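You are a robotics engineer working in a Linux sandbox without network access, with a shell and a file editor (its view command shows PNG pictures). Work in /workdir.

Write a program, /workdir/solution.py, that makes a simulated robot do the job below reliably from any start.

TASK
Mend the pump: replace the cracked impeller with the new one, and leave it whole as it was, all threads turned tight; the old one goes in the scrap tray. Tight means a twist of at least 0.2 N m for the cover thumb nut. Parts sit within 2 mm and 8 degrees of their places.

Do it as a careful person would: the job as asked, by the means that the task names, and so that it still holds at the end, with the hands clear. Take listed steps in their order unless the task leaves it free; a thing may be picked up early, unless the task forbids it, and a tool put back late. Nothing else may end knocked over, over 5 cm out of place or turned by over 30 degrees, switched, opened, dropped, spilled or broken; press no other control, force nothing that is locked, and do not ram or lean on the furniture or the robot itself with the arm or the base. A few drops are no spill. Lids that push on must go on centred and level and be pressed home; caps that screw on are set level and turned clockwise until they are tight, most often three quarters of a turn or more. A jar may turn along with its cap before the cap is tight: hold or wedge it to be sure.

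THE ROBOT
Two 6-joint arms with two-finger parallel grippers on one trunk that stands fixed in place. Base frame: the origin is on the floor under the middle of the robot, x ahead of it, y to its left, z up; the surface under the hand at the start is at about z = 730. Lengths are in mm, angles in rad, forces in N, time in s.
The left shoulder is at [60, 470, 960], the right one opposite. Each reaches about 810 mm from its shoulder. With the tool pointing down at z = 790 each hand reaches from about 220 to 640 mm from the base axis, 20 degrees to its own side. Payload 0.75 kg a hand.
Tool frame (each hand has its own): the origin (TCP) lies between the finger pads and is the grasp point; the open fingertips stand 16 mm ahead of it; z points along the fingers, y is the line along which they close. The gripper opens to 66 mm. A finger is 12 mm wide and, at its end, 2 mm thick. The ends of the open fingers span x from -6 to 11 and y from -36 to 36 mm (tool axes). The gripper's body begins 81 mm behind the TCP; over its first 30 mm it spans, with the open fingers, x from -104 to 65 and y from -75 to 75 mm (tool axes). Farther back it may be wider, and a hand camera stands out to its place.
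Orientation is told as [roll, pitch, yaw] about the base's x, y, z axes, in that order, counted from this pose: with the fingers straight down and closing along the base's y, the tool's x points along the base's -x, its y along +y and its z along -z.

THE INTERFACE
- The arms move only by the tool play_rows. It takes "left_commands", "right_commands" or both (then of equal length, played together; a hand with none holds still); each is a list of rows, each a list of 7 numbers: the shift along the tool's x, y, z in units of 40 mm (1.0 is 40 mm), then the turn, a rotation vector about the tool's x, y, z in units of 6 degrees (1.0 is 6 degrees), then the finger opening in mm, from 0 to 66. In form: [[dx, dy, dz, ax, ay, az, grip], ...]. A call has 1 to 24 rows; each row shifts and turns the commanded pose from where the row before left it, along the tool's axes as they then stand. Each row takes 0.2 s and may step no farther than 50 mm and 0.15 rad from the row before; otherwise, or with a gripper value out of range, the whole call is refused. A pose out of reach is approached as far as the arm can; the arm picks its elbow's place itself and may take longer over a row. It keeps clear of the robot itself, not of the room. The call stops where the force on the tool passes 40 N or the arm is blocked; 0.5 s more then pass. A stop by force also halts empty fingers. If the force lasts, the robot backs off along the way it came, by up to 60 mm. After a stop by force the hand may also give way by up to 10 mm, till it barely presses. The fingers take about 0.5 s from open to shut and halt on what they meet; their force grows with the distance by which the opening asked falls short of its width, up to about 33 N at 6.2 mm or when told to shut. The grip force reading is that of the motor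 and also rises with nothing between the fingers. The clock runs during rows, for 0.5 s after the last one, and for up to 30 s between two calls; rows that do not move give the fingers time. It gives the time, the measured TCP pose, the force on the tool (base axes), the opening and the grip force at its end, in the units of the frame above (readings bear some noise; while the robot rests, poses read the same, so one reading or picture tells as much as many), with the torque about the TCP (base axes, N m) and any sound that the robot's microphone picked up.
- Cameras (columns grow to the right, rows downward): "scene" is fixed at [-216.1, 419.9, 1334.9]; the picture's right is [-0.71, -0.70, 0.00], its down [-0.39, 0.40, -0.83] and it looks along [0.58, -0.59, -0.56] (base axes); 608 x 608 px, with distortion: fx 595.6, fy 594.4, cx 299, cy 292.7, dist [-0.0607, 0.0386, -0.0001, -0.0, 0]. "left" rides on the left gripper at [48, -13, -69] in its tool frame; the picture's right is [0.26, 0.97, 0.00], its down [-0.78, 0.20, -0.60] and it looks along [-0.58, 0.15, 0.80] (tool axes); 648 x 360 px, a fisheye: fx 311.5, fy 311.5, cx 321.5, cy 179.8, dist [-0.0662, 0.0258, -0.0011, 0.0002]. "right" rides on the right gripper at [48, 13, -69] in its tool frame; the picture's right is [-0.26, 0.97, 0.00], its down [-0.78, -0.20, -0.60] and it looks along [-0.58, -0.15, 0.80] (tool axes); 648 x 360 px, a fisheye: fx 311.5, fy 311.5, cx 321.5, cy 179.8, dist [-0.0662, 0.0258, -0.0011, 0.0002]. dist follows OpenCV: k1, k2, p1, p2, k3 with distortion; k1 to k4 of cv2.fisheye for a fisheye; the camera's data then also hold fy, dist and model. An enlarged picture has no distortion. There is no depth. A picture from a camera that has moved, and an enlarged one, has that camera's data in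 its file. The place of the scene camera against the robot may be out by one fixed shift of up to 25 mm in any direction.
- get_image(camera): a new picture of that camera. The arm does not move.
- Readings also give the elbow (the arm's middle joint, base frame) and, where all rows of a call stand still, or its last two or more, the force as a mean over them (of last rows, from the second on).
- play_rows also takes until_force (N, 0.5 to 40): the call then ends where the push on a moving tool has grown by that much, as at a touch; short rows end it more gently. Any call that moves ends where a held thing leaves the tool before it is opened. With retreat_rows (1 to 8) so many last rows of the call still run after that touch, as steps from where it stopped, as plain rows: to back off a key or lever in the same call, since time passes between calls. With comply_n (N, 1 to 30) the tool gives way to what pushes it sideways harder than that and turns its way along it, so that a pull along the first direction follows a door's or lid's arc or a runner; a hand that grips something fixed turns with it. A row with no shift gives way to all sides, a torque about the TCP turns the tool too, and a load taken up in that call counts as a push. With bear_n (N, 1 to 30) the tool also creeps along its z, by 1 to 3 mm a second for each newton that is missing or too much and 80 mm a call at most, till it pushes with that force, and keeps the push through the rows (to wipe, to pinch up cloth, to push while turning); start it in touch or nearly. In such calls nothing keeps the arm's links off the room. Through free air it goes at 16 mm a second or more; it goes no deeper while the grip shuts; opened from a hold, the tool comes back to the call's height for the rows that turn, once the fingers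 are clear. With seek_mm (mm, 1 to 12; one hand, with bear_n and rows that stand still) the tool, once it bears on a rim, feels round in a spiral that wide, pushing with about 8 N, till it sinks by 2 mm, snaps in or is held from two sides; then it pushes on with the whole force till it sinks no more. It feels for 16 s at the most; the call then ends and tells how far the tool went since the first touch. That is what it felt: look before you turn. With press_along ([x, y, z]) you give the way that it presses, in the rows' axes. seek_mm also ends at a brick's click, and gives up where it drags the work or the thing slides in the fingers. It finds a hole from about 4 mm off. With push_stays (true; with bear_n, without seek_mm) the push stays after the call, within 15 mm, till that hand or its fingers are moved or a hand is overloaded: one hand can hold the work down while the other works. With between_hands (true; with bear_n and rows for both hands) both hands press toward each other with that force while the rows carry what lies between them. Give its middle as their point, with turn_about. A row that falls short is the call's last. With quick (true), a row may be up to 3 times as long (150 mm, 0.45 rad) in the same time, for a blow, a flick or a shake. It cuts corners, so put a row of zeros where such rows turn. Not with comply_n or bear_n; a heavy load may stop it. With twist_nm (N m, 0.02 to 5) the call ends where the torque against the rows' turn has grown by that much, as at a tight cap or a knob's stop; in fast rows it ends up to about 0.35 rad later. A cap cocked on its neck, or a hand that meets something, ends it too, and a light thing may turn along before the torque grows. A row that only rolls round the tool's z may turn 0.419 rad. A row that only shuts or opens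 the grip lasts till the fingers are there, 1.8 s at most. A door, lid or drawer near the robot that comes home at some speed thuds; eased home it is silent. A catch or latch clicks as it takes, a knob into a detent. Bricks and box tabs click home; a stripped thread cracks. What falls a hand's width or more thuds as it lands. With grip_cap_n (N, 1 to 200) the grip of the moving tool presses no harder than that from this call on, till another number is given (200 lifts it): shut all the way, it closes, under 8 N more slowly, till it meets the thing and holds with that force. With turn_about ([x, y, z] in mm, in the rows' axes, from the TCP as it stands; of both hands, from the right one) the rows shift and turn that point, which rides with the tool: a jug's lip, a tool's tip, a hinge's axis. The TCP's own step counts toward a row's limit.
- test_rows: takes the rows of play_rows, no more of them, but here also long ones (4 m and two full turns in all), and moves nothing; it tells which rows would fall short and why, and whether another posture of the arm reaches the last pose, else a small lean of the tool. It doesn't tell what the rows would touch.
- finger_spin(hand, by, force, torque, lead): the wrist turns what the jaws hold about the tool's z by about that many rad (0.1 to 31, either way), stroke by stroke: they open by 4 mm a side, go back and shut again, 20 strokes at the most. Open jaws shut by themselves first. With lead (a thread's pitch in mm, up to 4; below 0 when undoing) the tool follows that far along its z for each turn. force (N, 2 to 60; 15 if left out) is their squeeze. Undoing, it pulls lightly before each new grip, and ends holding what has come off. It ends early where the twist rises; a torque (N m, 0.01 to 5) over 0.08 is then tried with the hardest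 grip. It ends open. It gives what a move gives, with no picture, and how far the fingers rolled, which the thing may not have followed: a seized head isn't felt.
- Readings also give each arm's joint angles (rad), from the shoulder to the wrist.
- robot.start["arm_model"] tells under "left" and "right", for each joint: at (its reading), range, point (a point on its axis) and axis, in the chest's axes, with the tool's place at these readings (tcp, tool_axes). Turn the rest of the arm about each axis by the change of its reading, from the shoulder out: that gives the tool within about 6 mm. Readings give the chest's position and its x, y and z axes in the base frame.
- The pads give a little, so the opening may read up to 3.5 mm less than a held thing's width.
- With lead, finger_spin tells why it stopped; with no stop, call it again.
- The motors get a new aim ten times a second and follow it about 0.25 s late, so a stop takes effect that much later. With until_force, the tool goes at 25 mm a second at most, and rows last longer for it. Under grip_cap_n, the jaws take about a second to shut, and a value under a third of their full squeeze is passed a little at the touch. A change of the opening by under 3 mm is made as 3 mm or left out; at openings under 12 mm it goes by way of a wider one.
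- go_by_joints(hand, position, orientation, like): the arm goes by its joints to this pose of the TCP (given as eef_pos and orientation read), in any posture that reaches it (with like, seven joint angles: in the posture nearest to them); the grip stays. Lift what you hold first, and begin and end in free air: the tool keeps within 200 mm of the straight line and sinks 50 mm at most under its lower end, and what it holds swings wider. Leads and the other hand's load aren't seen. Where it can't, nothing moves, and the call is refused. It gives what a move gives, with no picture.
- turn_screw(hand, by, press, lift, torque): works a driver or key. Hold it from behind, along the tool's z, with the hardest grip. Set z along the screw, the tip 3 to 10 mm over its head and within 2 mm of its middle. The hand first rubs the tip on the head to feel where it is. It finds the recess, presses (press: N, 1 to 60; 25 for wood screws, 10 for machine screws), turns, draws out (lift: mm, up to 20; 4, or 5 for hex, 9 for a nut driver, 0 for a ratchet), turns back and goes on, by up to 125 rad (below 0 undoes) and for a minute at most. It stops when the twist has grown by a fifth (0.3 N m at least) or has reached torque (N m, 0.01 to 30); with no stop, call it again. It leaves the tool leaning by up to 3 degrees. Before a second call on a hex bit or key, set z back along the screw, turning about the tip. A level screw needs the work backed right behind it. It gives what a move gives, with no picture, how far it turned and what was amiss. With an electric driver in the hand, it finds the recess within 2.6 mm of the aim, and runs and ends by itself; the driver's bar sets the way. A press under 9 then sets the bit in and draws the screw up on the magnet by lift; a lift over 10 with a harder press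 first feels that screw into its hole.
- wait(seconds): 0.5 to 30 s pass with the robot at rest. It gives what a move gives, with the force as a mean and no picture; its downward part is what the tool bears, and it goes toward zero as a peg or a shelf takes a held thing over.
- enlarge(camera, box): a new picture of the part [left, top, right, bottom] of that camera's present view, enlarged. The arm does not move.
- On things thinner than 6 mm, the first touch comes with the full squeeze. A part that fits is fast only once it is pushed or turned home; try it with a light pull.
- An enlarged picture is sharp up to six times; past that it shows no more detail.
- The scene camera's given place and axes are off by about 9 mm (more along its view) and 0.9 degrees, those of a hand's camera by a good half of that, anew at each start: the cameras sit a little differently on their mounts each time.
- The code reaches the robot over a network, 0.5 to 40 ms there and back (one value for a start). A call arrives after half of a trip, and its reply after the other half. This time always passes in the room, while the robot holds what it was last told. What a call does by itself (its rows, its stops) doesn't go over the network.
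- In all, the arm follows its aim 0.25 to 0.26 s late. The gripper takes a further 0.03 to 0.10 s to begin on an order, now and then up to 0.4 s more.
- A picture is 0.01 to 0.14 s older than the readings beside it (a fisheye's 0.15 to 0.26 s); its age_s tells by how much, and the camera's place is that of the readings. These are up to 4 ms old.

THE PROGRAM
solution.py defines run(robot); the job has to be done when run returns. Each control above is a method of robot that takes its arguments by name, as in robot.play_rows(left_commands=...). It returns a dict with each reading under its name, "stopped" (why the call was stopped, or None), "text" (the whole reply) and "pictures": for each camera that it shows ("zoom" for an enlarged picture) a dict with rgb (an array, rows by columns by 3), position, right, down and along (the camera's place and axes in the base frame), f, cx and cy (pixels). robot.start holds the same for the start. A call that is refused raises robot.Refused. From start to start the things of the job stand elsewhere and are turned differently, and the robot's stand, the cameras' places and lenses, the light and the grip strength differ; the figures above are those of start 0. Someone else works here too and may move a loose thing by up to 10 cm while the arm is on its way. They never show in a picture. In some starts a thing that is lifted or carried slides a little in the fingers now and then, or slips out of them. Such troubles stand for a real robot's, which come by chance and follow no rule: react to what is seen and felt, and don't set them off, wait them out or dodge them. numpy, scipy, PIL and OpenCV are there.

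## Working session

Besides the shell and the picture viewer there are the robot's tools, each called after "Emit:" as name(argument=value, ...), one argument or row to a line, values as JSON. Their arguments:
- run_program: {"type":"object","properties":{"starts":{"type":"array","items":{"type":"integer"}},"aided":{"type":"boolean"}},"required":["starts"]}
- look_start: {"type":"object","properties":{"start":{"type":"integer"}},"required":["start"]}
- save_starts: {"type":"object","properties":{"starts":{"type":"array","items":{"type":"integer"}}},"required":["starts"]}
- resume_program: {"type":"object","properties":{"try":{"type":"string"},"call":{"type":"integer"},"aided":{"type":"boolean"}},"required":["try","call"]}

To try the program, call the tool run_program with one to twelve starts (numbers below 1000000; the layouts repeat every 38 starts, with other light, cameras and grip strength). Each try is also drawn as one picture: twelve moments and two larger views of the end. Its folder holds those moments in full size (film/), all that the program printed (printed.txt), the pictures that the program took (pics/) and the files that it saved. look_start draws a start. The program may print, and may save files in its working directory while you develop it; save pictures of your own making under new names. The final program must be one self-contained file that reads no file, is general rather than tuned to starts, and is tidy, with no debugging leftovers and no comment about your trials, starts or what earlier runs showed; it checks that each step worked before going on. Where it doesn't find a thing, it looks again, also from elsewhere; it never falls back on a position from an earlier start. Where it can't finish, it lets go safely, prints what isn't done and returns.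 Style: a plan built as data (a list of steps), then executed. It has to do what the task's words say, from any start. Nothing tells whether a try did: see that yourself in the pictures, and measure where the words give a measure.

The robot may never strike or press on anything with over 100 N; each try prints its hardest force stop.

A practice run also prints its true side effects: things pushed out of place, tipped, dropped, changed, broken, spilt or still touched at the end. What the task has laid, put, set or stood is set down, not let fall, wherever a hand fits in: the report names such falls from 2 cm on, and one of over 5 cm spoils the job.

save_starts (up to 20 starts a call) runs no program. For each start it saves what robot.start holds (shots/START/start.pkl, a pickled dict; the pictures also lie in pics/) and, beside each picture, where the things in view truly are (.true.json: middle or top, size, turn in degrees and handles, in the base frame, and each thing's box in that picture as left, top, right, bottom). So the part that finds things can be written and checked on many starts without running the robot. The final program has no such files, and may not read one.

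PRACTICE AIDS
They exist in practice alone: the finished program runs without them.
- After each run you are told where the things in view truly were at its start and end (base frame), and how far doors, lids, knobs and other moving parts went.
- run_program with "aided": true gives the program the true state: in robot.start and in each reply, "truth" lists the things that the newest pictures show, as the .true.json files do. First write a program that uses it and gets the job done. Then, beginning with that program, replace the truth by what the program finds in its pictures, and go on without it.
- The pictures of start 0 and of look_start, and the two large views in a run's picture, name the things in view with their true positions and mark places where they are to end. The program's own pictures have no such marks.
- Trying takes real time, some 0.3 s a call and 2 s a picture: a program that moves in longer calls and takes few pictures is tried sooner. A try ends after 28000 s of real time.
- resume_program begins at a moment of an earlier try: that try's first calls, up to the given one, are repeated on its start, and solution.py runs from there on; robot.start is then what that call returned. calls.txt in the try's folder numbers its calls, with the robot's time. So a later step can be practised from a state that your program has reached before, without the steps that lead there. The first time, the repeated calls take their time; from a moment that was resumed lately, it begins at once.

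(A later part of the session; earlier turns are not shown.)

View /workdir/runs/022_start0/film.png

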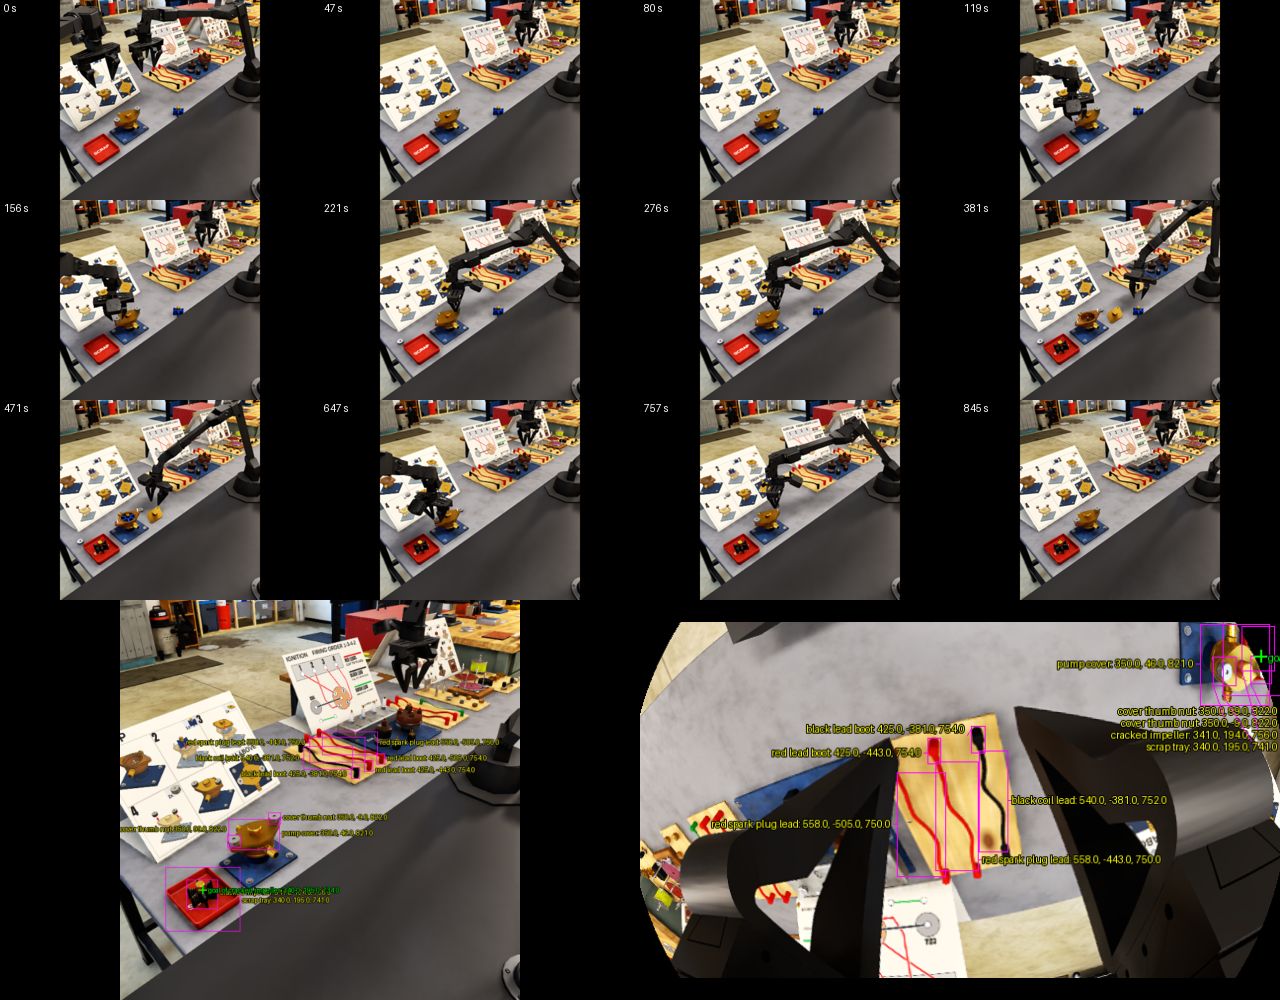

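```bash
cd /workdir && wc -l src/*.py && cat src/a_geom.py src/b_shapes.py src/c_pics.py
```

```text
   86 src/a_geom.py
   85 src/b_shapes.py
  208 src/c_pics.py
  157 src/d_models.py
  255 src/e_arm.py
  222 src/f_scene.py
  329 src/g_job.py
   45 src/h_plan.py
 1387 total
import copy
from dataclasses import dataclass

import cv2
import numpy as np
from scipy.ndimage import gaussian_filter1d
from scipy.spatial import ConvexHull
from scipy.spatial.transform import Rotation

# ---------------------------------------------------------------- poses

UP = np.array([0.0, 0.0, 1.0])
FINGERS_DOWN = np.diag([-1.0, 1.0, -1.0])


def turn(vector):
    return Rotation.from_rotvec(vector).as_matrix()


def turn_of(matrix):
    return Rotation.from_matrix(matrix[:3, :3]).as_rotvec()


def frame(place=(0, 0, 0), axes=None):
    pose = np.eye(4)
    pose[:3, 3] = place
    if axes is not None:
        pose[:3, :3] = axes
    return pose


def upright(place, yaw=0.0):
    return frame(place, turn(UP * yaw))


def nudge(six):
    """The pose that shifts by six[:3] and turns by six[3:]."""
    return frame(six[:3], turn(six[3:]))


def six_of(pose):
    return np.r_[pose[:3, 3], turn_of(pose)]


def inv(pose):
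    return frame(-pose[:3, :3].T @ pose[:3, 3], pose[:3, :3].T)


def carry(pose, points):
    return np.asarray(points, float) @ pose[:3, :3].T + pose[:3, 3]


def raised(pose, height):
    return frame(UP * height) @ pose


def unit(v):
    return v / (np.linalg.norm(v, axis=-1, keepdims=True) + 1e-12)


def yaw_of(pose):
    return np.arctan2(pose[1, 0] - pose[0, 1], pose[0, 0] + pose[1, 1])


def tilt_of(pose):
    return np.arccos(np.clip(pose[2, 2], -1, 1))


def wrap(angle, period=2 * np.pi):
    return (angle + period / 2) % period - period / 2


def spread(mm, degrees):
    """Standard deviations of a pose, from one or three lengths and angles."""
    return np.r_[np.broadcast_to(mm, 3), np.radians(np.broadcast_to(degrees, 3))]


def pointing_down(place, yaw, lean=0.0):
    """A tool pose with the fingers down, or leaning forward about their closing line."""
    return frame(place, turn(UP * yaw) @ turn([0, -lean, 0]) @ FINGERS_DOWN)


def wrist_of(tool):
    return tool[..., :3, 3] - 200 * tool[..., :3, 2]


# ---------------------------------------------------------------- shapes

# Steel looks grey, a mirror may look like anything, and shade is darker than what is round it.
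GREY, BRASS, BLUE, RED, DARK, STEEL, MIRROR, SHADE = range(8)


def circle(radius, at=(0, 0), sides=32):
    angles = (np.arange(sides) + 0.5) * 2 * np.pi / sides
    return np.c_[np.cos(angles), np.sin(angles)] * radius + at


def hull(*outlines):
    points = np.vstack(outlines)
    return points[ConvexHull(points).vertices]


def oblong(half_x, half_y, radius):
    return hull(*[circle(radius, (sx * (half_x - radius), sy * (half_y - radius)), 12)
                  for sx in (-1, 1) for sy in (-1, 1)])


class Solid:
    """A convex solid between two outlines, with points sampled along its edges."""

    def __init__(self, colour, outline, low, high, top=None, pose=np.eye(4), sure=1.0, step=1.5, bore=None):
        """sure: the weight of its edges; bore: the radius and floor of a hole down the z axis."""
        count = len(outline)
        a = carry(pose, np.c_[outline, np.full(count, low)])
        b = carry(pose, np.c_[outline if top is None else top, np.full(count, high)])
        a2, b2 = np.roll(a, -1, 0), np.roll(b, -1, 0)
        sides = unit(np.cross(a2 - a, b - a))
        lid = np.tile(pose[:3, 2], (count, 1))
        self.colour, self.bore = colour, bore
        self.normals = np.vstack([sides, lid[0], -lid[0]])
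        self.offsets = np.sum(self.normals * np.vstack([a, b[0], a[0]]), 1)
        edges = zip(np.vstack([a, b, a]), np.vstack([a2, b2, b]), np.vstack([sides] * 3),
                    np.vstack([-lid, lid, np.roll(sides, 1, 0)]))
        samples = []
        for start, end, face1, face2 in edges:
            length = np.linalg.norm(end - start)
            n = max(1, round(length / step))
            for k in range(n):
                samples.append(np.r_[start + (end - start) * (k + 0.5) / n, (end - start) / length,
                                     face1, face2, sure * length / n / step])
        self.samples = np.array(samples)

    def cast(self, origin, rays):
        """The distance along each ray to this solid (infinite where it misses)."""
        slope = rays @ self.normals.T
        slope[np.abs(slope) < 1e-9] = 1e-9
        reach = (self.offsets - self.normals @ origin) / slope
        enter = np.where(slope < 0, reach, -np.inf).max(1)
        leave = np.where(slope > 0, reach, np.inf).min(1)
        if self.bore:
            radius, floor = self.bore
            a, b, c = np.sum(rays[:, :2] ** 2, 1) + 1e-9, rays[:, :2] @ origin[:2], origin[:2] @ origin[:2]
            half = np.sqrt(np.maximum(b * b - a * (c - radius ** 2), 0)) / a
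            beyond = np.minimum(half - b / a, (floor - origin[2]) / np.minimum(rays[:, 2], -1e-9))
            enter = np.where(np.abs(enter + b / a) < half, beyond, enter)
        return np.where((enter < leave) & (enter > 0), enter, np.inf)


def placed(solids, pose):
    """Copies of solids, moved (or squashed) by a matrix."""
    copies, back = [copy.copy(solid) for solid in solids], np.linalg.inv(pose)[:3, :3]
    for solid in copies:
        points, ways, face1, face2, sure = np.split(solid.samples, [3, 6, 9, 12], 1)
        solid.samples = np.c_[carry(pose, points), ways @ pose[:3, :3].T, unit(face1 @ back), unit(face2 @ back), sure]
        solid.normals = solid.normals @ back
        solid.offsets = solid.offsets + solid.normals @ pose[:3, 3]
    return copies


def cast(bodies, rays):
    """Distance to, and colour of, what rays from a camera meet among (solids, pose) pairs."""
    distance, colour = np.full(len(rays), np.inf), np.full(len(rays), GREY)
    for solids, pose in bodies:
        origin, local = inv(pose)[:3, 3], rays @ pose[:3, :3]
        for solid in solids:
            hit = solid.cast(origin, local)
            colour[hit < distance] = solid.colour
            distance = np.minimum(distance, hit)
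    return distance, colour


# ---------------------------------------------------------------- pictures


def ramp(x, low, high):
    return np.clip((x - low) / (high - low), 0, 1)


class Picture:
    """A white-balanced picture, its lens, and how much each pixel shows of each colour."""

    def __init__(self, data):
        self.pose = frame(data["position"], Rotation.from_matrix(
            np.c_[data["right"], data["down"], data["along"]]).as_matrix())
        self.focal = np.array([data["f"], data.get("fy", data["f"])])
        self.centre = np.array([data["cx"], data["cy"]]) - 0.5
        self.size = np.array(data["rgb"].shape[1::-1])
        self.slants = np.linspace(0, 1.35, 1400)
        k = data.get("dist", np.zeros(4))
        if data.get("model") == "fisheye":
            self.radii = self.slants * np.polyval([k[3], k[2], k[1], k[0], 1], self.slants ** 2)
        else:
            self.radii = np.tan(self.slants) * np.polyval([k[1], k[0], 1], np.tan(self.slants) ** 2)
        self.rgb = self.balance(data["rgb"].astype(np.float32))
        r, g, b = np.moveaxis(cv2.GaussianBlur(self.rgb, (0, 0), 0.7), 2, 0)
        top = np.maximum(np.maximum(r, g), b)
        red = ramp((r - g) / (top + 0.1), 0.42, 0.58) * ramp((g - b) / (top + 0.1), 0.25, 0.12)
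        brass = ramp((np.minimum(r, g) - b) / (top + 0.1), 0.12, 0.3) * (1 - red)
        blue = ramp((b - r) / (top + 0.1), 0.12, 0.3)
        plain = np.clip(1 - red - brass - blue, 0, 1)
        dark = plain * ramp(top, 0.42, 0.22)
        shade = ramp(top / (cv2.dilate(top, np.ones((19, 19))) + 0.01), 0.9, 0.5)
        self.colours = np.dstack([plain - dark, brass, blue, red, dark, plain - dark, plain - dark, shade])
        self.blurred = cv2.GaussianBlur(self.colours, (0, 0), 1.5)
        self.has_pump = self.has_load = False

    @staticmethod
    def balance(rgb):
        """Scale the channels so that the commonest near-grey, the bench, becomes 1."""
        pixels = cv2.blur(rgb, (5, 5))[::4, ::4].reshape(-1, 3) + 1
        top = pixels.max(1)
        pixels = pixels[(top > 70) & (top < 250) & (pixels.min(1) > 0.68 * top)]
        if len(pixels) < 50:
            return rgb / 180
        tints = np.log(pixels[:, [0, 2]] / pixels[:, [1]])
        votes, red, blue = np.histogram2d(*tints.T, 40, [[-0.4, 0.4]] * 2)
        i, j = np.unravel_index(cv2.GaussianBlur(votes, (0, 0), 1.5).argmax(), votes.shape)
        near = np.linalg.norm(tints - [red[i] + 0.01, blue[j] + 0.01], axis=1) < 0.08
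        return rgb / np.median(pixels[near], 0).astype(np.float32)

    def project(self, points):
        """Pixels of points given in the camera's frame."""
        aside = np.linalg.norm(points[..., :2], axis=-1, keepdims=True) + 1e-9
        radius = np.interp(np.arctan2(aside, points[..., 2:]), self.slants, self.radii)
        return points[..., :2] / aside * radius * self.focal + self.centre

    def rays(self, pixels):
        flat = (np.asarray(pixels, float) - self.centre) / self.focal
        radius = np.linalg.norm(flat, axis=-1, keepdims=True) + 1e-9
        slant = np.interp(radius, self.radii, self.slants)
        return np.concatenate([flat / radius * np.sin(slant), np.cos(slant)], -1)

    def shows(self, pixels, margin=3):
        inside = np.all((pixels >= margin) & (pixels <= self.size - 1 - margin), -1)
        return inside & (np.linalg.norm((pixels - self.centre) / self.focal, axis=-1) < 1.02)

    @staticmethod
    def read(image, pixels):
        """Values of an image at a rows-by-columns grid of pixels."""
        pixels = pixels.astype(np.float32)
        return cv2.remap(image, pixels[..., 0], pixels[..., 1], cv2.INTER_LINEAR, None, cv2.BORDER_REPLICATE)


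class Outline:
    """The edges of a body that a picture should show, with the colours on their two sides."""

    def __init__(self, picture, solids, pose, others=()):
        samples = np.vstack([solid.samples for solid in solids])
        points = carry(pose, samples[:, :3])
        sight = unit(points) @ pose[:3, :3]
        front1, front2 = (np.sum(samples[:, k:k + 3] * sight, 1) < 0 for k in (6, 9))
        crease = np.sum(samples[:, 6:9] * samples[:, 9:12], 1) < 0.8
        keep = ((front1 != front2) | (front1 & crease)) & (samples[:, 12] > 0)
        keep &= picture.shows(picture.project(points), -40)
        samples, points = samples[keep], points[keep]
        pixels = picture.project(points)
        along = picture.project(points + 0.1 * samples[:, 3:6] @ pose[:3, :3].T) - pixels
        normals = unit(along) @ [[0, 1], [-1, 0]]
        bodies = [(solids, pose), *others]
        open_view = cast(bodies, unit(points))[0] > np.linalg.norm(points, axis=1) - 0.4
        inner, outer = (cast(bodies, picture.rays(pixels + side * normals))[1] for side in (-1.5, 1.5))
        keep = open_view & (inner != outer)
        self.points, self.pixels, self.normals = samples[keep, :3], pixels[keep], normals[keep]
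        self.inner, self.outer = inner[keep], outer[keep]
        self.weights = np.minimum(np.linalg.norm(along[keep], axis=1) * 5, 1) * samples[keep, 12]

    def evidence(self, picture, pixels, reach):
        """How well each place across each edge looks like that edge."""
        offsets = np.arange(-reach - 4, reach + 4.1, 0.5)
        lines = pixels[:, None] + offsets[:, None] * self.normals[:, None]
        aside = self.normals[:, None] @ [[0, 1], [-1, 0]]
        profile = sum(picture.read(picture.rgb, lines + k * aside) for k in (-1, 0, 1)) / 3
        slope = np.linalg.norm(gaussian_filter1d(profile, 1.6, 1, order=1), axis=2)
        colours, rows = picture.read(picture.colours, lines), np.arange(len(pixels))
        contrast = colours[rows, :, self.inner] - colours[rows, :, self.outer]
        contrast = gaussian_filter1d(contrast, 1.5, 1)
        match = np.clip((contrast[:, :-8] - contrast[:, 8:])[:, 4:-4] / 1.2, 0, 1)
        low, high = np.minimum(self.inner, self.outer), np.maximum(self.inner, self.outer)
        vague = (high == MIRROR) | ((high == STEEL) & (low == GREY))
        match[vague] = 0.5 + match[vague] / 2
        return offsets[8:-8], slope[:, 8:-8], match * picture.shows(lines[:, 8:-8])

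    def find(self, picture, pixels, reach):
        """The offset across each edge at which the picture shows it, and how clearly."""
        offsets, slope, match = self.evidence(picture, pixels, reach)
        left, mid, right = slope[:, :-2], slope[:, 1:-1], slope[:, 2:]
        clear = np.sqrt(np.minimum(mid / 0.08, 1)) * match[:, 1:-1] * ((mid >= left) & (mid > right))
        best = (clear * mid ** 0.3 * np.exp(-0.7 * (offsets[1:-1] / reach) ** 2)).argmax(1)
        left, mid, right, clear = (a[np.arange(len(best)), best] for a in (left, mid, right, clear))
        return offsets[1:-1][best] + 0.25 * np.clip((right - left) / (2 * mid - left - right + 1e-9), -1, 1), clear


def slid(picture, solids, pose, others=(), radius=60):
    """How well a body's colours can be laid on the picture's by swinging it about the camera, and that pose."""
    edges = Outline(picture, solids, pose, others)
    shown = picture.shows(edges.pixels)
    if not shown.any():
        return 0.0, pose
    steps = np.arange(-radius, radius + 1, 2.0)
    shifts = np.stack(np.meshgrid(steps, steps), -1).reshape(-1, 2)
    rows, score = np.arange(len(edges.pixels)), 0
    for side in (-1, 1):
        pixels = (edges.pixels + side * 3 * edges.normals)[:, None] + shifts
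        seen = picture.read(picture.blurred, pixels)
        score = score - side * (seen[rows, :, edges.inner] - seen[rows, :, edges.outer]) * picture.shows(pixels)
    score = edges.weights @ np.clip(score, 0, 2) / (edges.weights.sum() + 20)
    middle = edges.pixels[shown].mean(0)
    swing = np.cross(picture.rays(middle), picture.rays(middle + shifts[score.argmax()]))
    return score.max(), frame(axes=turn(swing)) @ pose


def plan_view(picture, camera, places, height, colour):
    """How much of a colour the picture shows at a grid of places on a level, and where it shows them at all."""
    pixels = picture.project(carry(inv(camera), places + UP * height))
    shown = picture.shows(pixels).astype(np.float32)
    return picture.read(np.ascontiguousarray(picture.colours[..., colour]), pixels) * shown, shown


def likely_places(picture, camera, marks, middle, half, count=4):
    """Places round a middle, the likeliest first, where rings of colour lie as a thing's marks say."""
    x, y = (np.arange(-h, h + 1, 2.0) for h in half)
    places = np.stack(np.meshgrid(x, y, [0.0], indexing="ij"), -1)[:, :, 0] + middle
    fault = 0
    for colour, height, inner, outer, least, most in marks:
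        layer, shown = plan_view(picture, camera, places, height, colour)
        steps = np.arange(-(outer // 2), outer // 2 + 1) * 2
        radii = np.hypot(*np.meshgrid(steps, steps))
        ring = np.float32((radii >= inner) & (radii <= outer))
        layer, shown = (cv2.filter2D(image, -1, ring / ring.sum()) for image in (layer, shown))
        share = layer / (shown + 1e-3)
        fault = fault + np.maximum(least - share, 0) + np.maximum(share - most, 0) + np.maximum(0.5 - shown, 0)
    size, found = marks[0][3], []
    score = cv2.GaussianBlur(np.exp(-6 * fault), (0, 0), size / 8 + 0.3)
    while len(found) < count and score.max() > 0.08:
        found.append(places[np.unravel_index(score.argmax(), score.shape)])
        score[np.linalg.norm(places - found[-1], axis=2) < size + 15] = 0
    return found


class Fit:
    """The pose of a body in a camera's frame that best lays its edges on the picture's."""

    def __init__(self, picture, solids, guess, doubt, others=(), about=np.eye(4), reaches=(8, 5, 3, 2), start=None):
        """doubt: how far the guess may be out, along the axes of the frame about (body's frame)."""
        self.pose, self.support, self.seen = guess if start is None else start, 0.0, 0.0
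        prior = self.information = np.linalg.inv(doubt if doubt.ndim == 2 else np.diag(doubt ** 2))
        six = six_of(inv(guess @ about) @ self.pose @ about)

        def moved(change):
            return guess @ about @ nudge(change) @ inv(about)

        for reach in reaches:
            edges = self.edges = Outline(picture, solids, self.pose, others)
            if len(edges.points) < 5:
                break
            offsets, clear = edges.find(picture, edges.pixels, reach)
            targets = np.sum(edges.pixels * edges.normals, 1) + offsets

            def across(change):
                return np.sum(picture.project(carry(moved(change), edges.points)) * edges.normals, 1)

            now = across(six)
            slopes = np.stack([(across(six + step) - now) / step.sum() for step in np.diag(spread(0.01, 0.01))], 1)
            change = np.zeros(6)
            for scale in np.geomspace(reach, max(reach / 5, 0.6), 8):
                misses = targets - now - slopes @ change
                weights = edges.weights * clear / (1 + (misses / scale) ** 2) ** 2 / max(scale, 1.5) ** 2
                self.information = prior + slopes.T @ (weights[:, None] * slopes)
                change = np.linalg.solve(self.information, slopes.T @ (weights * (targets - now)) - prior @ six)
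            six = six + change
            self.pose = moved(six)
            self.misses, self.clear = misses, clear
            self.seen = np.sum(edges.weights * picture.shows(edges.pixels))
            self.support = np.sum(edges.weights * (clear > 0.25) * (np.abs(misses) < 1.2)) / max(self.seen, 1)
        self.doubt = np.linalg.inv(self.information)
        self.good = self.support > 0.45 and self.seen > 30
        self.sure = self.support > 0.58 and self.seen > 55
```

```bash
cd /workdir && cat src/d_models.py src/e_arm.py
```

```text
# ---------------------------------------------------------------- the parts

BENCH = 730.0
STUD_Y = 54.0
SHAFT_Z = 52.0
FLANGE_Z = 80.0
LOZENGE = hull(circle(38, sides=64), circle(11, (0, STUD_Y)), circle(11, (0, -STUD_Y)))


def spot(colour, radius, height, at=(0, 0), **options):
    """A flat disc, such as a hole seen from above."""
    return Solid(colour, circle(radius, at, 48 if radius > 10 else 16), height - 0.01, height, **options)


def make_pump():
    bore = (30, SHAFT_Z - 0.5)
    solids = [Solid(BLUE, oblong(55.7, 71, 2.5), 0, 3.3),
              Solid(BLUE, circle(24), 3, 45, sure=0),
              Solid(BRASS, circle(37.9, sides=48), 45, 72, sure=0.5, bore=bore),
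              Solid(BRASS, LOZENGE, 70.4, FLANGE_Z, bore=bore),
              spot(SHADE, 34.8, FLANGE_Z + 0.02, bore=bore), spot(BRASS, 33.3, FLANGE_Z + 0.04, bore=bore)]
    for side in (-1, 1):
        port = frame((0, 0, 60.5), turn([0, side * np.pi / 2, 0]))
        solids += [Solid(BRASS, circle(9.1, sides=16), 30, 65.3, pose=port, sure=0.3),
                   Solid(STEEL, circle(3, (0, side * STUD_Y), 12), FLANGE_Z, 95, sure=0.5, step=0.7),
                   Solid(STEEL, circle(8.5, (side * 41.4, 56.5), 20), 3, 7.7),
                   Solid(STEEL, circle(8.5, (side * 41.4, -56.5), 20), 3, 7.7)]
    return solids


def make_cover():
    return [Solid(BRASS, LOZENGE, 0, 5), Solid(BRASS, circle(15), 5, 20.5),
            *[spot(MIRROR, 3.7, 5.02, (0, side * STUD_Y), step=0.7) for side in (-1, 1)]]


def make_nut():
    return [Solid(MIRROR, circle(13), 4.7, 14, step=1), Solid(MIRROR, circle(6, sides=8), 0, 4.7, sure=0),
            spot(SHADE, 3.2, 14.02, step=0.5)]


def make_impeller(colour):
    solids = [Solid(colour, circle(11.5), 0, 27.5), Solid(BRASS, circle(9), 27.5, 42.7, step=1),
              Solid(BRASS, circle(9), 42.7, 44, circle(7.6), step=1)]
    blade = np.array([[10, -2.7], [26, -1.6], [26, 1.6], [10, 2.7]])
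    for k in range(6):
        pose = upright((0, 0, 0), (k + 0.5) * np.pi / 3)
        solids += [Solid(colour, outline, 0, 27.5, pose=pose) for outline in (blade, circle(2.5, (26.5, 0), 10))]
    return solids


def make_tray():
    return [Solid(RED, oblong(57.5, 47.5, 6), 0, 22, oblong(60, 50, 6))]


def make_fingers(opening):
    fingers = []
    for side in (-1, 1):
        def section(back, front, inner, outer):
            low, high = np.sort(side * (opening / 2 + np.array([inner, outer])))
            return np.array([[back, low], [front, low], [front, high], [back, high]])

        knuckle = section(-11.9, 15, 2.8, 14.6)
        tip = Solid(DARK, knuckle, -15, 16, section(-1.25, 8.75, 0, 1.5), step=0.7)
        tip.samples[tip.samples[:, 2] < -10, 12] = 0
        fingers += [tip, Solid(DARK, section(-20, 22, 4, 32), -50, -15, knuckle, sure=0, step=50),
                    Solid(DARK, section(-22, 26, 8, 44), -81, -50, section(-20, 22, 4, 32), sure=0, step=50)]
    return fingers


@dataclass(eq=False)
class Seat:
    place: tuple            # of the part's foot, in the pump's frame
    entry: float            # how far above that the part first meets its guide
    rest: float             # how far above that it comes to rest, before any screwing
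    period: float           # the turn after which the part fits the same


@dataclass(eq=False)
class Thing:
    name: str
    solids: list
    marks: list             # rings that give it away: colour, height, inner and outer radius, least and most share
    bulk: list              # rounded boxes that it fills: half length, half width, corner radius, height
    period: float           # the turn after which it looks the same, or 0 if it is round
    width: float = 0.0      # of what the fingers take it by
    waist: float = 0.0      # the height at which they take it
    pad: tuple = (2.5, 0, 11)   # the point of the tool that goes there
    grip_force: float = 200.0
    seat: Seat = None       # where it belongs in the pump
    seated: bool = False
    lost: bool = True       # whether pose is only where to begin looking
    pose: np.ndarray = None
    undone: float = 0.0     # how far a nut is turned back from tight

    def __str__(self):
        return self.name

    @property
    def points(self):
        points = np.vstack([solid.samples[:, :3] for solid in self.solids])
        return points[::len(points) // 60]

    def hold(self, yaw, lean):
        """Its pose in the frame of a tool that takes it."""
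        return frame(self.pad) @ inv(pointing_down(UP * self.waist, yaw, lean))


def impeller(name, colour, grip_force):
    marks = [(BRASS, 44, 0, 6, 0.6, 1), (colour, 20, 13, 28, 0.35, 1), (colour, 14, 42, 50, 0, 0.25),
             (BRASS, 44, 20, 36, 0, 0.15)]
    return Thing(name, make_impeller(colour), marks, [(29, 29, 29, 28), (9, 9, 9, 44)], np.pi / 3, 18, 36,
                 grip_force=grip_force, seat=Seat((0, 0, SHAFT_Z), 28, 0, np.pi / 3))


def thumb_nut(name, side):
    marks = [(SHADE, 14, 0, 2, 0.6, 1), (SHADE, 14, 6, 10, 0, 0.15), (GREY, 14, 6, 10, 0.4, 1)]
    return Thing(name, make_nut(), marks, [(13, 13, 13, 14)], 0, 26, 7.5, (0.4, 0, 11),
                 seat=Seat((0, side * STUD_Y, FLANGE_Z + 5), 11, 6, np.pi / 6))


def pump_cover():
    marks = [(BRASS, 5, 0, 34, 0.85, 1), (BRASS, 5, 72, 84, 0, 0.1), (BLUE, 3, 0, 60, 0, 0.1)]
    bulk = [(38, 38, 38, 5), (22, 65, 22, 5), (15, 15, 15, 21)]
    return Thing("cover", make_cover(), marks, bulk, np.pi, 30, 13, seat=Seat((0, 0, FLANGE_Z), 16, 0, 2 * np.pi))


def pump_body():
    marks = [(BRASS, 83, 0, 34, 0.85, 1), (BLUE, 3, 0, 60, 0.15, 1), (BRASS, 70, 80, 96, 0, 0.05)]
    bulk = [(56, 71, 3, 8), (66, 10, 1, 70), (38, 38, 38, 101), (22, 67, 22, 101)]
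    return Thing("pump", make_pump(), marks, bulk, np.pi)


def scrap_tray():
    marks = [(RED, 10, 0, 42, 0.7, 1), (RED, 12, 88, 100, 0, 0.05)]
    return Thing("scrap tray", make_tray(), marks, [(60, 50, 6, 22)], np.pi)


def gap(points, pose, bulk):
    """The least distance from points (along their last axis but one) to the rounded boxes of a bulk."""
    x, y, z = np.moveaxis(carry(inv(pose), points), -1, 0)
    gaps = []
    for half_x, half_y, radius, height in bulk:
        dx, dy = np.abs(x) - half_x + radius, np.abs(y) - half_y + radius
        aside = np.hypot(np.maximum(dx, 0), np.maximum(dy, 0)) + np.minimum(np.maximum(dx, dy), 0) - radius
        gaps.append(np.maximum(aside, z - height).min(-1))
    return np.min(gaps, 0)


def hand_points(opening):
    """Points that outline a hand, in its tool frame."""
    z = np.linspace(16, -81, 11)
    back, front, out = (np.interp(-z, [-16, 15, 45, 81], values)
                        for values in ([-1, -12, -20, -30], [9, 15, 22, 30], [1.5, 15, 33, 44]))
    half = [np.c_[x, opening / 2 + out * share, z] for x in (back, front) for share in (1, 0.3)]
    half.append([(30, 75, -81), (-30, 75, -81), (45, 30, -56), (72, 30, -60), (72, 0, -60), (-65, 25, -95),
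                 (-104, 25, -95)])
    return np.vstack([*half, np.vstack(half) * (1, -1, 1)])
# ---------------------------------------------------------------- the arms

MOVING_JOINTS = [0, 1, 3, 4, 5, 6]
LAGS = np.array([[-4, -35, -5, -3, -4, -3], [4, 10, 11, 3, 3, 3]]) / 1000   # by joint, turning either way
FULL_STRETCH = 594.0
FULL_ROLL = 2.8
NEGLIGIBLE = np.array([0.6, 1.5, 1.5, 1.5, 1.5, 3]) / 1000


class Trouble(Exception):
    """A step didn't work."""


class Moved(Trouble):
    """A thing has turned up in another place."""


class Arm:
    """One arm: its kinematics, what its camera has shown of their errors, and its moves."""

    def __init__(self, robot, name):
        self.robot, self.name = robot, name
        model, chest = robot.start["arm_model"][name], np.array(robot.start["chest position"])
        self.rest = np.array(model["at"])[MOVING_JOINTS]
        self.pivots = np.array(model["point"])[MOVING_JOINTS] + chest
        self.axes = unit(np.array(model["axis"])[MOVING_JOINTS])
        self.tool = frame(model["tcp"] + chest, Rotation.from_matrix(np.transpose(model["tool_axes"])).as_matrix())
        self.lags, self.grip, self.held, self.hold = LAGS.copy(), 66.0, None, None
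        self.note(robot.start)
        self.command = self.seen_from = self.reading
        self.mount = inv(self.reading) @ Picture(robot.start["pictures"][name]).pose
        self.errors = np.zeros(18)
        self.doubt = np.diag(np.r_[np.radians([0.4, 0.7, 0.7, 2, 2, 3]), spread(7, 0.4), spread(0.5, 0.3)] ** 2)

    def note(self, reply):
        self.reply = reply
        axes = Rotation.from_euler("xyz", reply[self.name + "_orientation"]).as_matrix() @ FINGERS_DOWN
        self.reading = frame(reply[self.name + "_eef_pos"], axes)
        self.joints = self.solve(self.reading, np.array(reply[self.name + "_joint angles"])[MOVING_JOINTS])
        self.opening = reply[self.name + "_opening"]
        self.twist = -axes[:, 2] @ reply[self.name + "_moment"]
        self.pinch = reply[self.name + "_finger_force"]
        return reply

    def forward(self, joints):
        """The tool's pose at these joint angles, and its Jacobian."""
        pose, axes, pivots = np.eye(4), [], []
        for axis, pivot, turned in zip(self.axes, self.pivots, turn(self.axes * (joints - self.rest)[:, None])):
            axes.append(pose[:3, :3] @ axis)
            pivots.append(carry(pose, pivot))
            pose = pose @ frame(pivot - turned @ pivot, turned)
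        pose = pose @ self.tool
        return pose, np.c_[np.cross(axes, pose[:3, 3] - pivots), axes].T

    def solve(self, goal, joints):
        for _ in range(40):
            pose, jacobian = self.forward(joints)
            step = np.linalg.solve(jacobian, np.r_[goal[:3, 3] - pose[:3, 3], turn_of(goal @ inv(pose))])
            joints = joints + step * min(1, 0.3 / (np.abs(step).max() + 1e-12))
            joints[2] = max(joints[2], 0.2)
            if np.abs(step).max() < 1e-6:
                break
        return joints

    def true_pose(self, joints, errors=None):
        """Where the tool really is: errors are joint offsets, a shift of the base, and a local rest."""
        errors = self.errors if errors is None else errors
        return nudge(errors[6:12]) @ self.forward(joints + errors[:6])[0] @ nudge(errors[12:])

    def true_joints(self, goal, near=None):
        if near is None:
            hand = np.sign(self.axes[0, 2])
            near = np.array([hand * self.azimuth(wrist_of(goal)), 0.5, 1.2, 0, 1.4, -hand * self.roll(goal)])
        return self.solve(inv(self.base) @ goal @ inv(nudge(self.errors[12:])), near + self.errors[:6]) - self.errors[:6]

    @property
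    def base(self):
        return nudge(self.errors[6:12])

    @property
    def pose(self):
        return self.true_pose(self.joints)

    @property
    def camera(self):
        return self.pose @ self.mount

    @property
    def lag(self):
        """How far each joint's command lies beyond the joint."""
        return self.solve(self.command, self.joints) - self.joints

    @property
    def shoulder(self):
        return carry(self.base, self.pivots[1])

    def azimuth(self, place):
        away = place - self.shoulder
        return np.arctan2(away[..., 1], away[..., 0])

    def stretch(self, tool):
        """How far the wrist has to be from the shoulder."""
        return np.linalg.norm(wrist_of(tool) - self.shoulder, axis=-1)

    def roll(self, tool):
        """How far the hand is turned from looking straight away from the shoulder."""
        return wrap(np.arctan2(-tool[..., 0, 1], tool[..., 1, 1]) - self.azimuth(wrist_of(tool)))

    def reaches(self, tool):
        return (self.stretch(tool) <= FULL_STRETCH) & (np.abs(self.roll(tool)) <= FULL_ROLL + 0.01)

    def eased(self, tool):
        """The pose, drawn in toward the shoulder as far as the arm needs."""
        away = wrist_of(tool) - self.shoulder
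        excess = np.hypot(*away[:2]) - np.sqrt((FULL_STRETCH - 4) ** 2 - away[2] ** 2)
        return frame(-max(excess, 0) * unit(away * (1, 1, 0))) @ tool

    # ---- seeing

    def look(self):
        """A picture, once the arm has come to rest. The local part of its errors fades with travel."""
        self.note(self.robot.wait(seconds=0.5))
        gone = six_of(inv(self.seen_from) @ self.reading)
        kept = np.exp(-(np.linalg.norm(gone[:3]) + 100 * np.linalg.norm(gone[3:]) + 10) / 150)
        fade = np.r_[np.ones(12), np.full(6, kept)]
        self.seen_from, self.errors = self.reading, self.errors * fade
        fresh = np.r_[np.zeros(12), spread(0.7, 0.25) ** 2] * (1 - fade ** 2)
        self.doubt = self.doubt * np.outer(fade, fade) + np.diag(fresh)
        return Picture(self.robot.get_image(camera=self.name)["pictures"][self.name])

    def fingers(self):
        """The fingers as a body in the camera's frame."""
        return make_fingers(self.opening), inv(self.mount)

    def find_mount(self, picture):
        """Place the camera on the hand by the fingers in its picture."""
        solids, guess = self.fingers()
        fit = Fit(picture, solids, guess, spread(5, 0.4), about=inv(guess), reaches=(30, 20, 10, 5, 3, 2))
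        if fit.good:
            self.mount = inv(fit.pose)
        return fit.good

    def sight(self, picture, solids, pose, others, play=np.zeros(6), start=None):
        """Fit a body that has this much play about a pose; also give the errors and doubt that would follow."""
        guess = inv(self.camera) @ pose
        slopes = np.stack([six_of(inv(self.true_pose(self.joints, self.errors + step) @ self.mount @ guess) @ pose)
                           for step in np.eye(18) * 1e-4], 1) / 1e-4
        doubt = slopes @ self.doubt @ slopes.T + np.diag(play ** 2)
        if start is None and np.trace(doubt[:3, :3]) > 4 ** 2:
            start = slid(picture, solids, guess, others, 50)[1]
        fit = Fit(picture, solids, guess, doubt, others, start=start,
                  reaches=(8, 5, 3, 2) if start is None else (14, 10, 8, 5, 3, 2))
        gain = self.doubt @ slopes.T @ np.linalg.inv(doubt)
        fit.lesson = (self.errors + gain @ six_of(inv(guess) @ fit.pose),
                      self.doubt - gain @ (doubt - fit.doubt) @ gain.T)
        return fit

    def learn(self, fit):
        """Correct the arm's errors by a sighting, and tell where the body is."""
        self.errors, self.doubt = fit.lesson
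        return self.camera @ fit.pose

    # ---- moving

    def play(self, poses, grips=None, **options):
        """Command these poses, a row each; tell whether they ran to their end or met the twist asked."""
        for k in range(0, len(poses), 24):
            rows = []
            for n, pose in enumerate(poses[k:k + 24], k):
                step = six_of(inv(self.command) @ pose)
                self.command, self.grip = pose, float(grips[n]) if grips else self.grip
                rows.append([*np.round(step / spread(40, 6), 6).tolist(), self.grip])
            reply = self.note(self.robot.play_rows(**{self.name + "_commands": rows}, **options))
            if reply["stopped"] or "out of reach" in reply["text"]:
                say('STOP', reply["stopped"] or reply["text"][-420:-150])  #D
                self.command = self.reading
                if "twist_nm" in options and "torque" in (reply["stopped"] or ""):
                    return False
                raise Trouble(reply["stopped"] or "a pose is out of reach")
        return True

    def line(self, start, end, stride=40):
        """Poses on a straight way between two sets of joint angles."""
        a, b = self.forward(start)[0], self.forward(end)[0]
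        count = int(max(np.linalg.norm(b[:3, 3] - a[:3, 3]) / stride, np.linalg.norm(turn_of(inv(a) @ b)) / 0.14)) + 1
        while True:
            poses = [frame(a[:3, 3] + (b[:3, 3] - a[:3, 3]) * k, self.forward(start + (end - start) * k)[0][:3, :3])
                     for k in np.linspace(0, 1, count + 1)]
            if all(np.linalg.norm(turn_of(inv(p) @ q)) < 0.145 for p, q in zip(poses, poses[1:])):
                return poses[1:]
            count += 1

    def shift(self, change, stride=40, eager=1.0, free=True, **options):
        """Change the joints by so much along a straight line, first taking up their friction."""
        before, lag, ways = self.joints, self.lag, (change > 0).astype(int)
        short = self.lags[ways, range(6)] - lag
        taut = before + lag + eager * short * (short * change > 0 if eager < 1 else change != 0)
        poses = self.line(before + lag, taut) + self.line(taut, taut + change, stride)
        self.play(poses + poses[-1:], **options)
        if free:
            surprise = (self.lag - self.lags[ways, range(6)]) * ((self.joints - before) * np.sign(change) > 0.004)
            self.lags += 0.45 * np.clip(surprise, -0.02, 0.02)
            self.lags[ways, range(6)] += 0.2 * np.clip(surprise, -0.02, 0.02)
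            self.lags = np.clip(self.lags, LAGS - 0.06, LAGS + 0.06)

    def step(self, goal, **options):
        if self.stretch(goal) > FULL_STRETCH + 7:
            raise Trouble("a pose is out of reach")
        change = self.true_joints(goal) - self.joints
        self.shift(np.where(np.abs(change) < NEGLIGIBLE, 0, change), **options)

    def miss(self, goal, point):
        """How far a point of the tool, and the tool's turn, are from the goal's."""
        return np.r_[carry(goal, point) - carry(self.pose, point), turn_of(goal @ inv(self.pose))]

    def settle(self, goal, within, point=(0, 0, 12), tries=6):
        """Trim the pose, by the joints that follow best, till it is within these bounds; tell how many moves it took."""
        for count in range(tries + 1):
            miss = self.miss(goal, point)
            if np.all(np.abs(miss) < within) or count == tries:
                say('   settled', count, miss[:3], np.degrees(miss[3:]))  #D
                return count
            jacobian = self.forward(self.joints)[1]
            jacobian[:3] += np.cross(jacobian[3:].T, self.pose[:3, :3] @ point).T
            for joints in ([0, 2, 3, 4, 5], [0, 1, 2, 3, 4, 5]):
                change, part = np.zeros(6), jacobian[:, joints] / within[:, None]
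                change[joints] = np.linalg.solve(part.T @ part + 200 * np.eye(len(joints)), part.T @ (miss / within))
                if np.all(np.abs(miss - jacobian @ change) < 0.6 * within):
                    break
            self.shift(np.where(np.abs(change) < NEGLIGIBLE / 2, 0, 0.8 * change), eager=0.6)

    def squeeze(self, opening, **options):
        """Take the tension out of the joints, then move the fingers."""
        poses = self.line(self.joints + self.lag, self.joints + self.lags.mean(0))
        return self.play(poses + poses[-1:], [self.grip] * len(poses) + [opening], **options)

    def holds(self, thing):
        return -5 < self.opening - thing.width < 2.5

    def swing(self, centre, angle, **options):
        """Turn the hand about the upright through a point."""
        if self.pose[2, 2] < -np.cos(0.06):
            count = int(abs(angle) / 0.41) + 1
            return self.play([self.command @ upright((0, 0, 0), -angle * (k + 1) / count) for k in range(count)],
                             **options)
        count = int(abs(angle) / 0.13) + 1
        joints, lag, poses = self.joints, self.lag, []
        for k in range(count):
            goal = upright(centre, angle * (k + 1) / count) @ frame(-centre) @ self.pose
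            change = self.true_joints(goal, joints) - joints
            joints, lag = joints + change, np.clip(lag + 3 * change, *self.lags)
            poses.append(self.forward(joints + lag)[0])
        return self.play(poses, **options)
```

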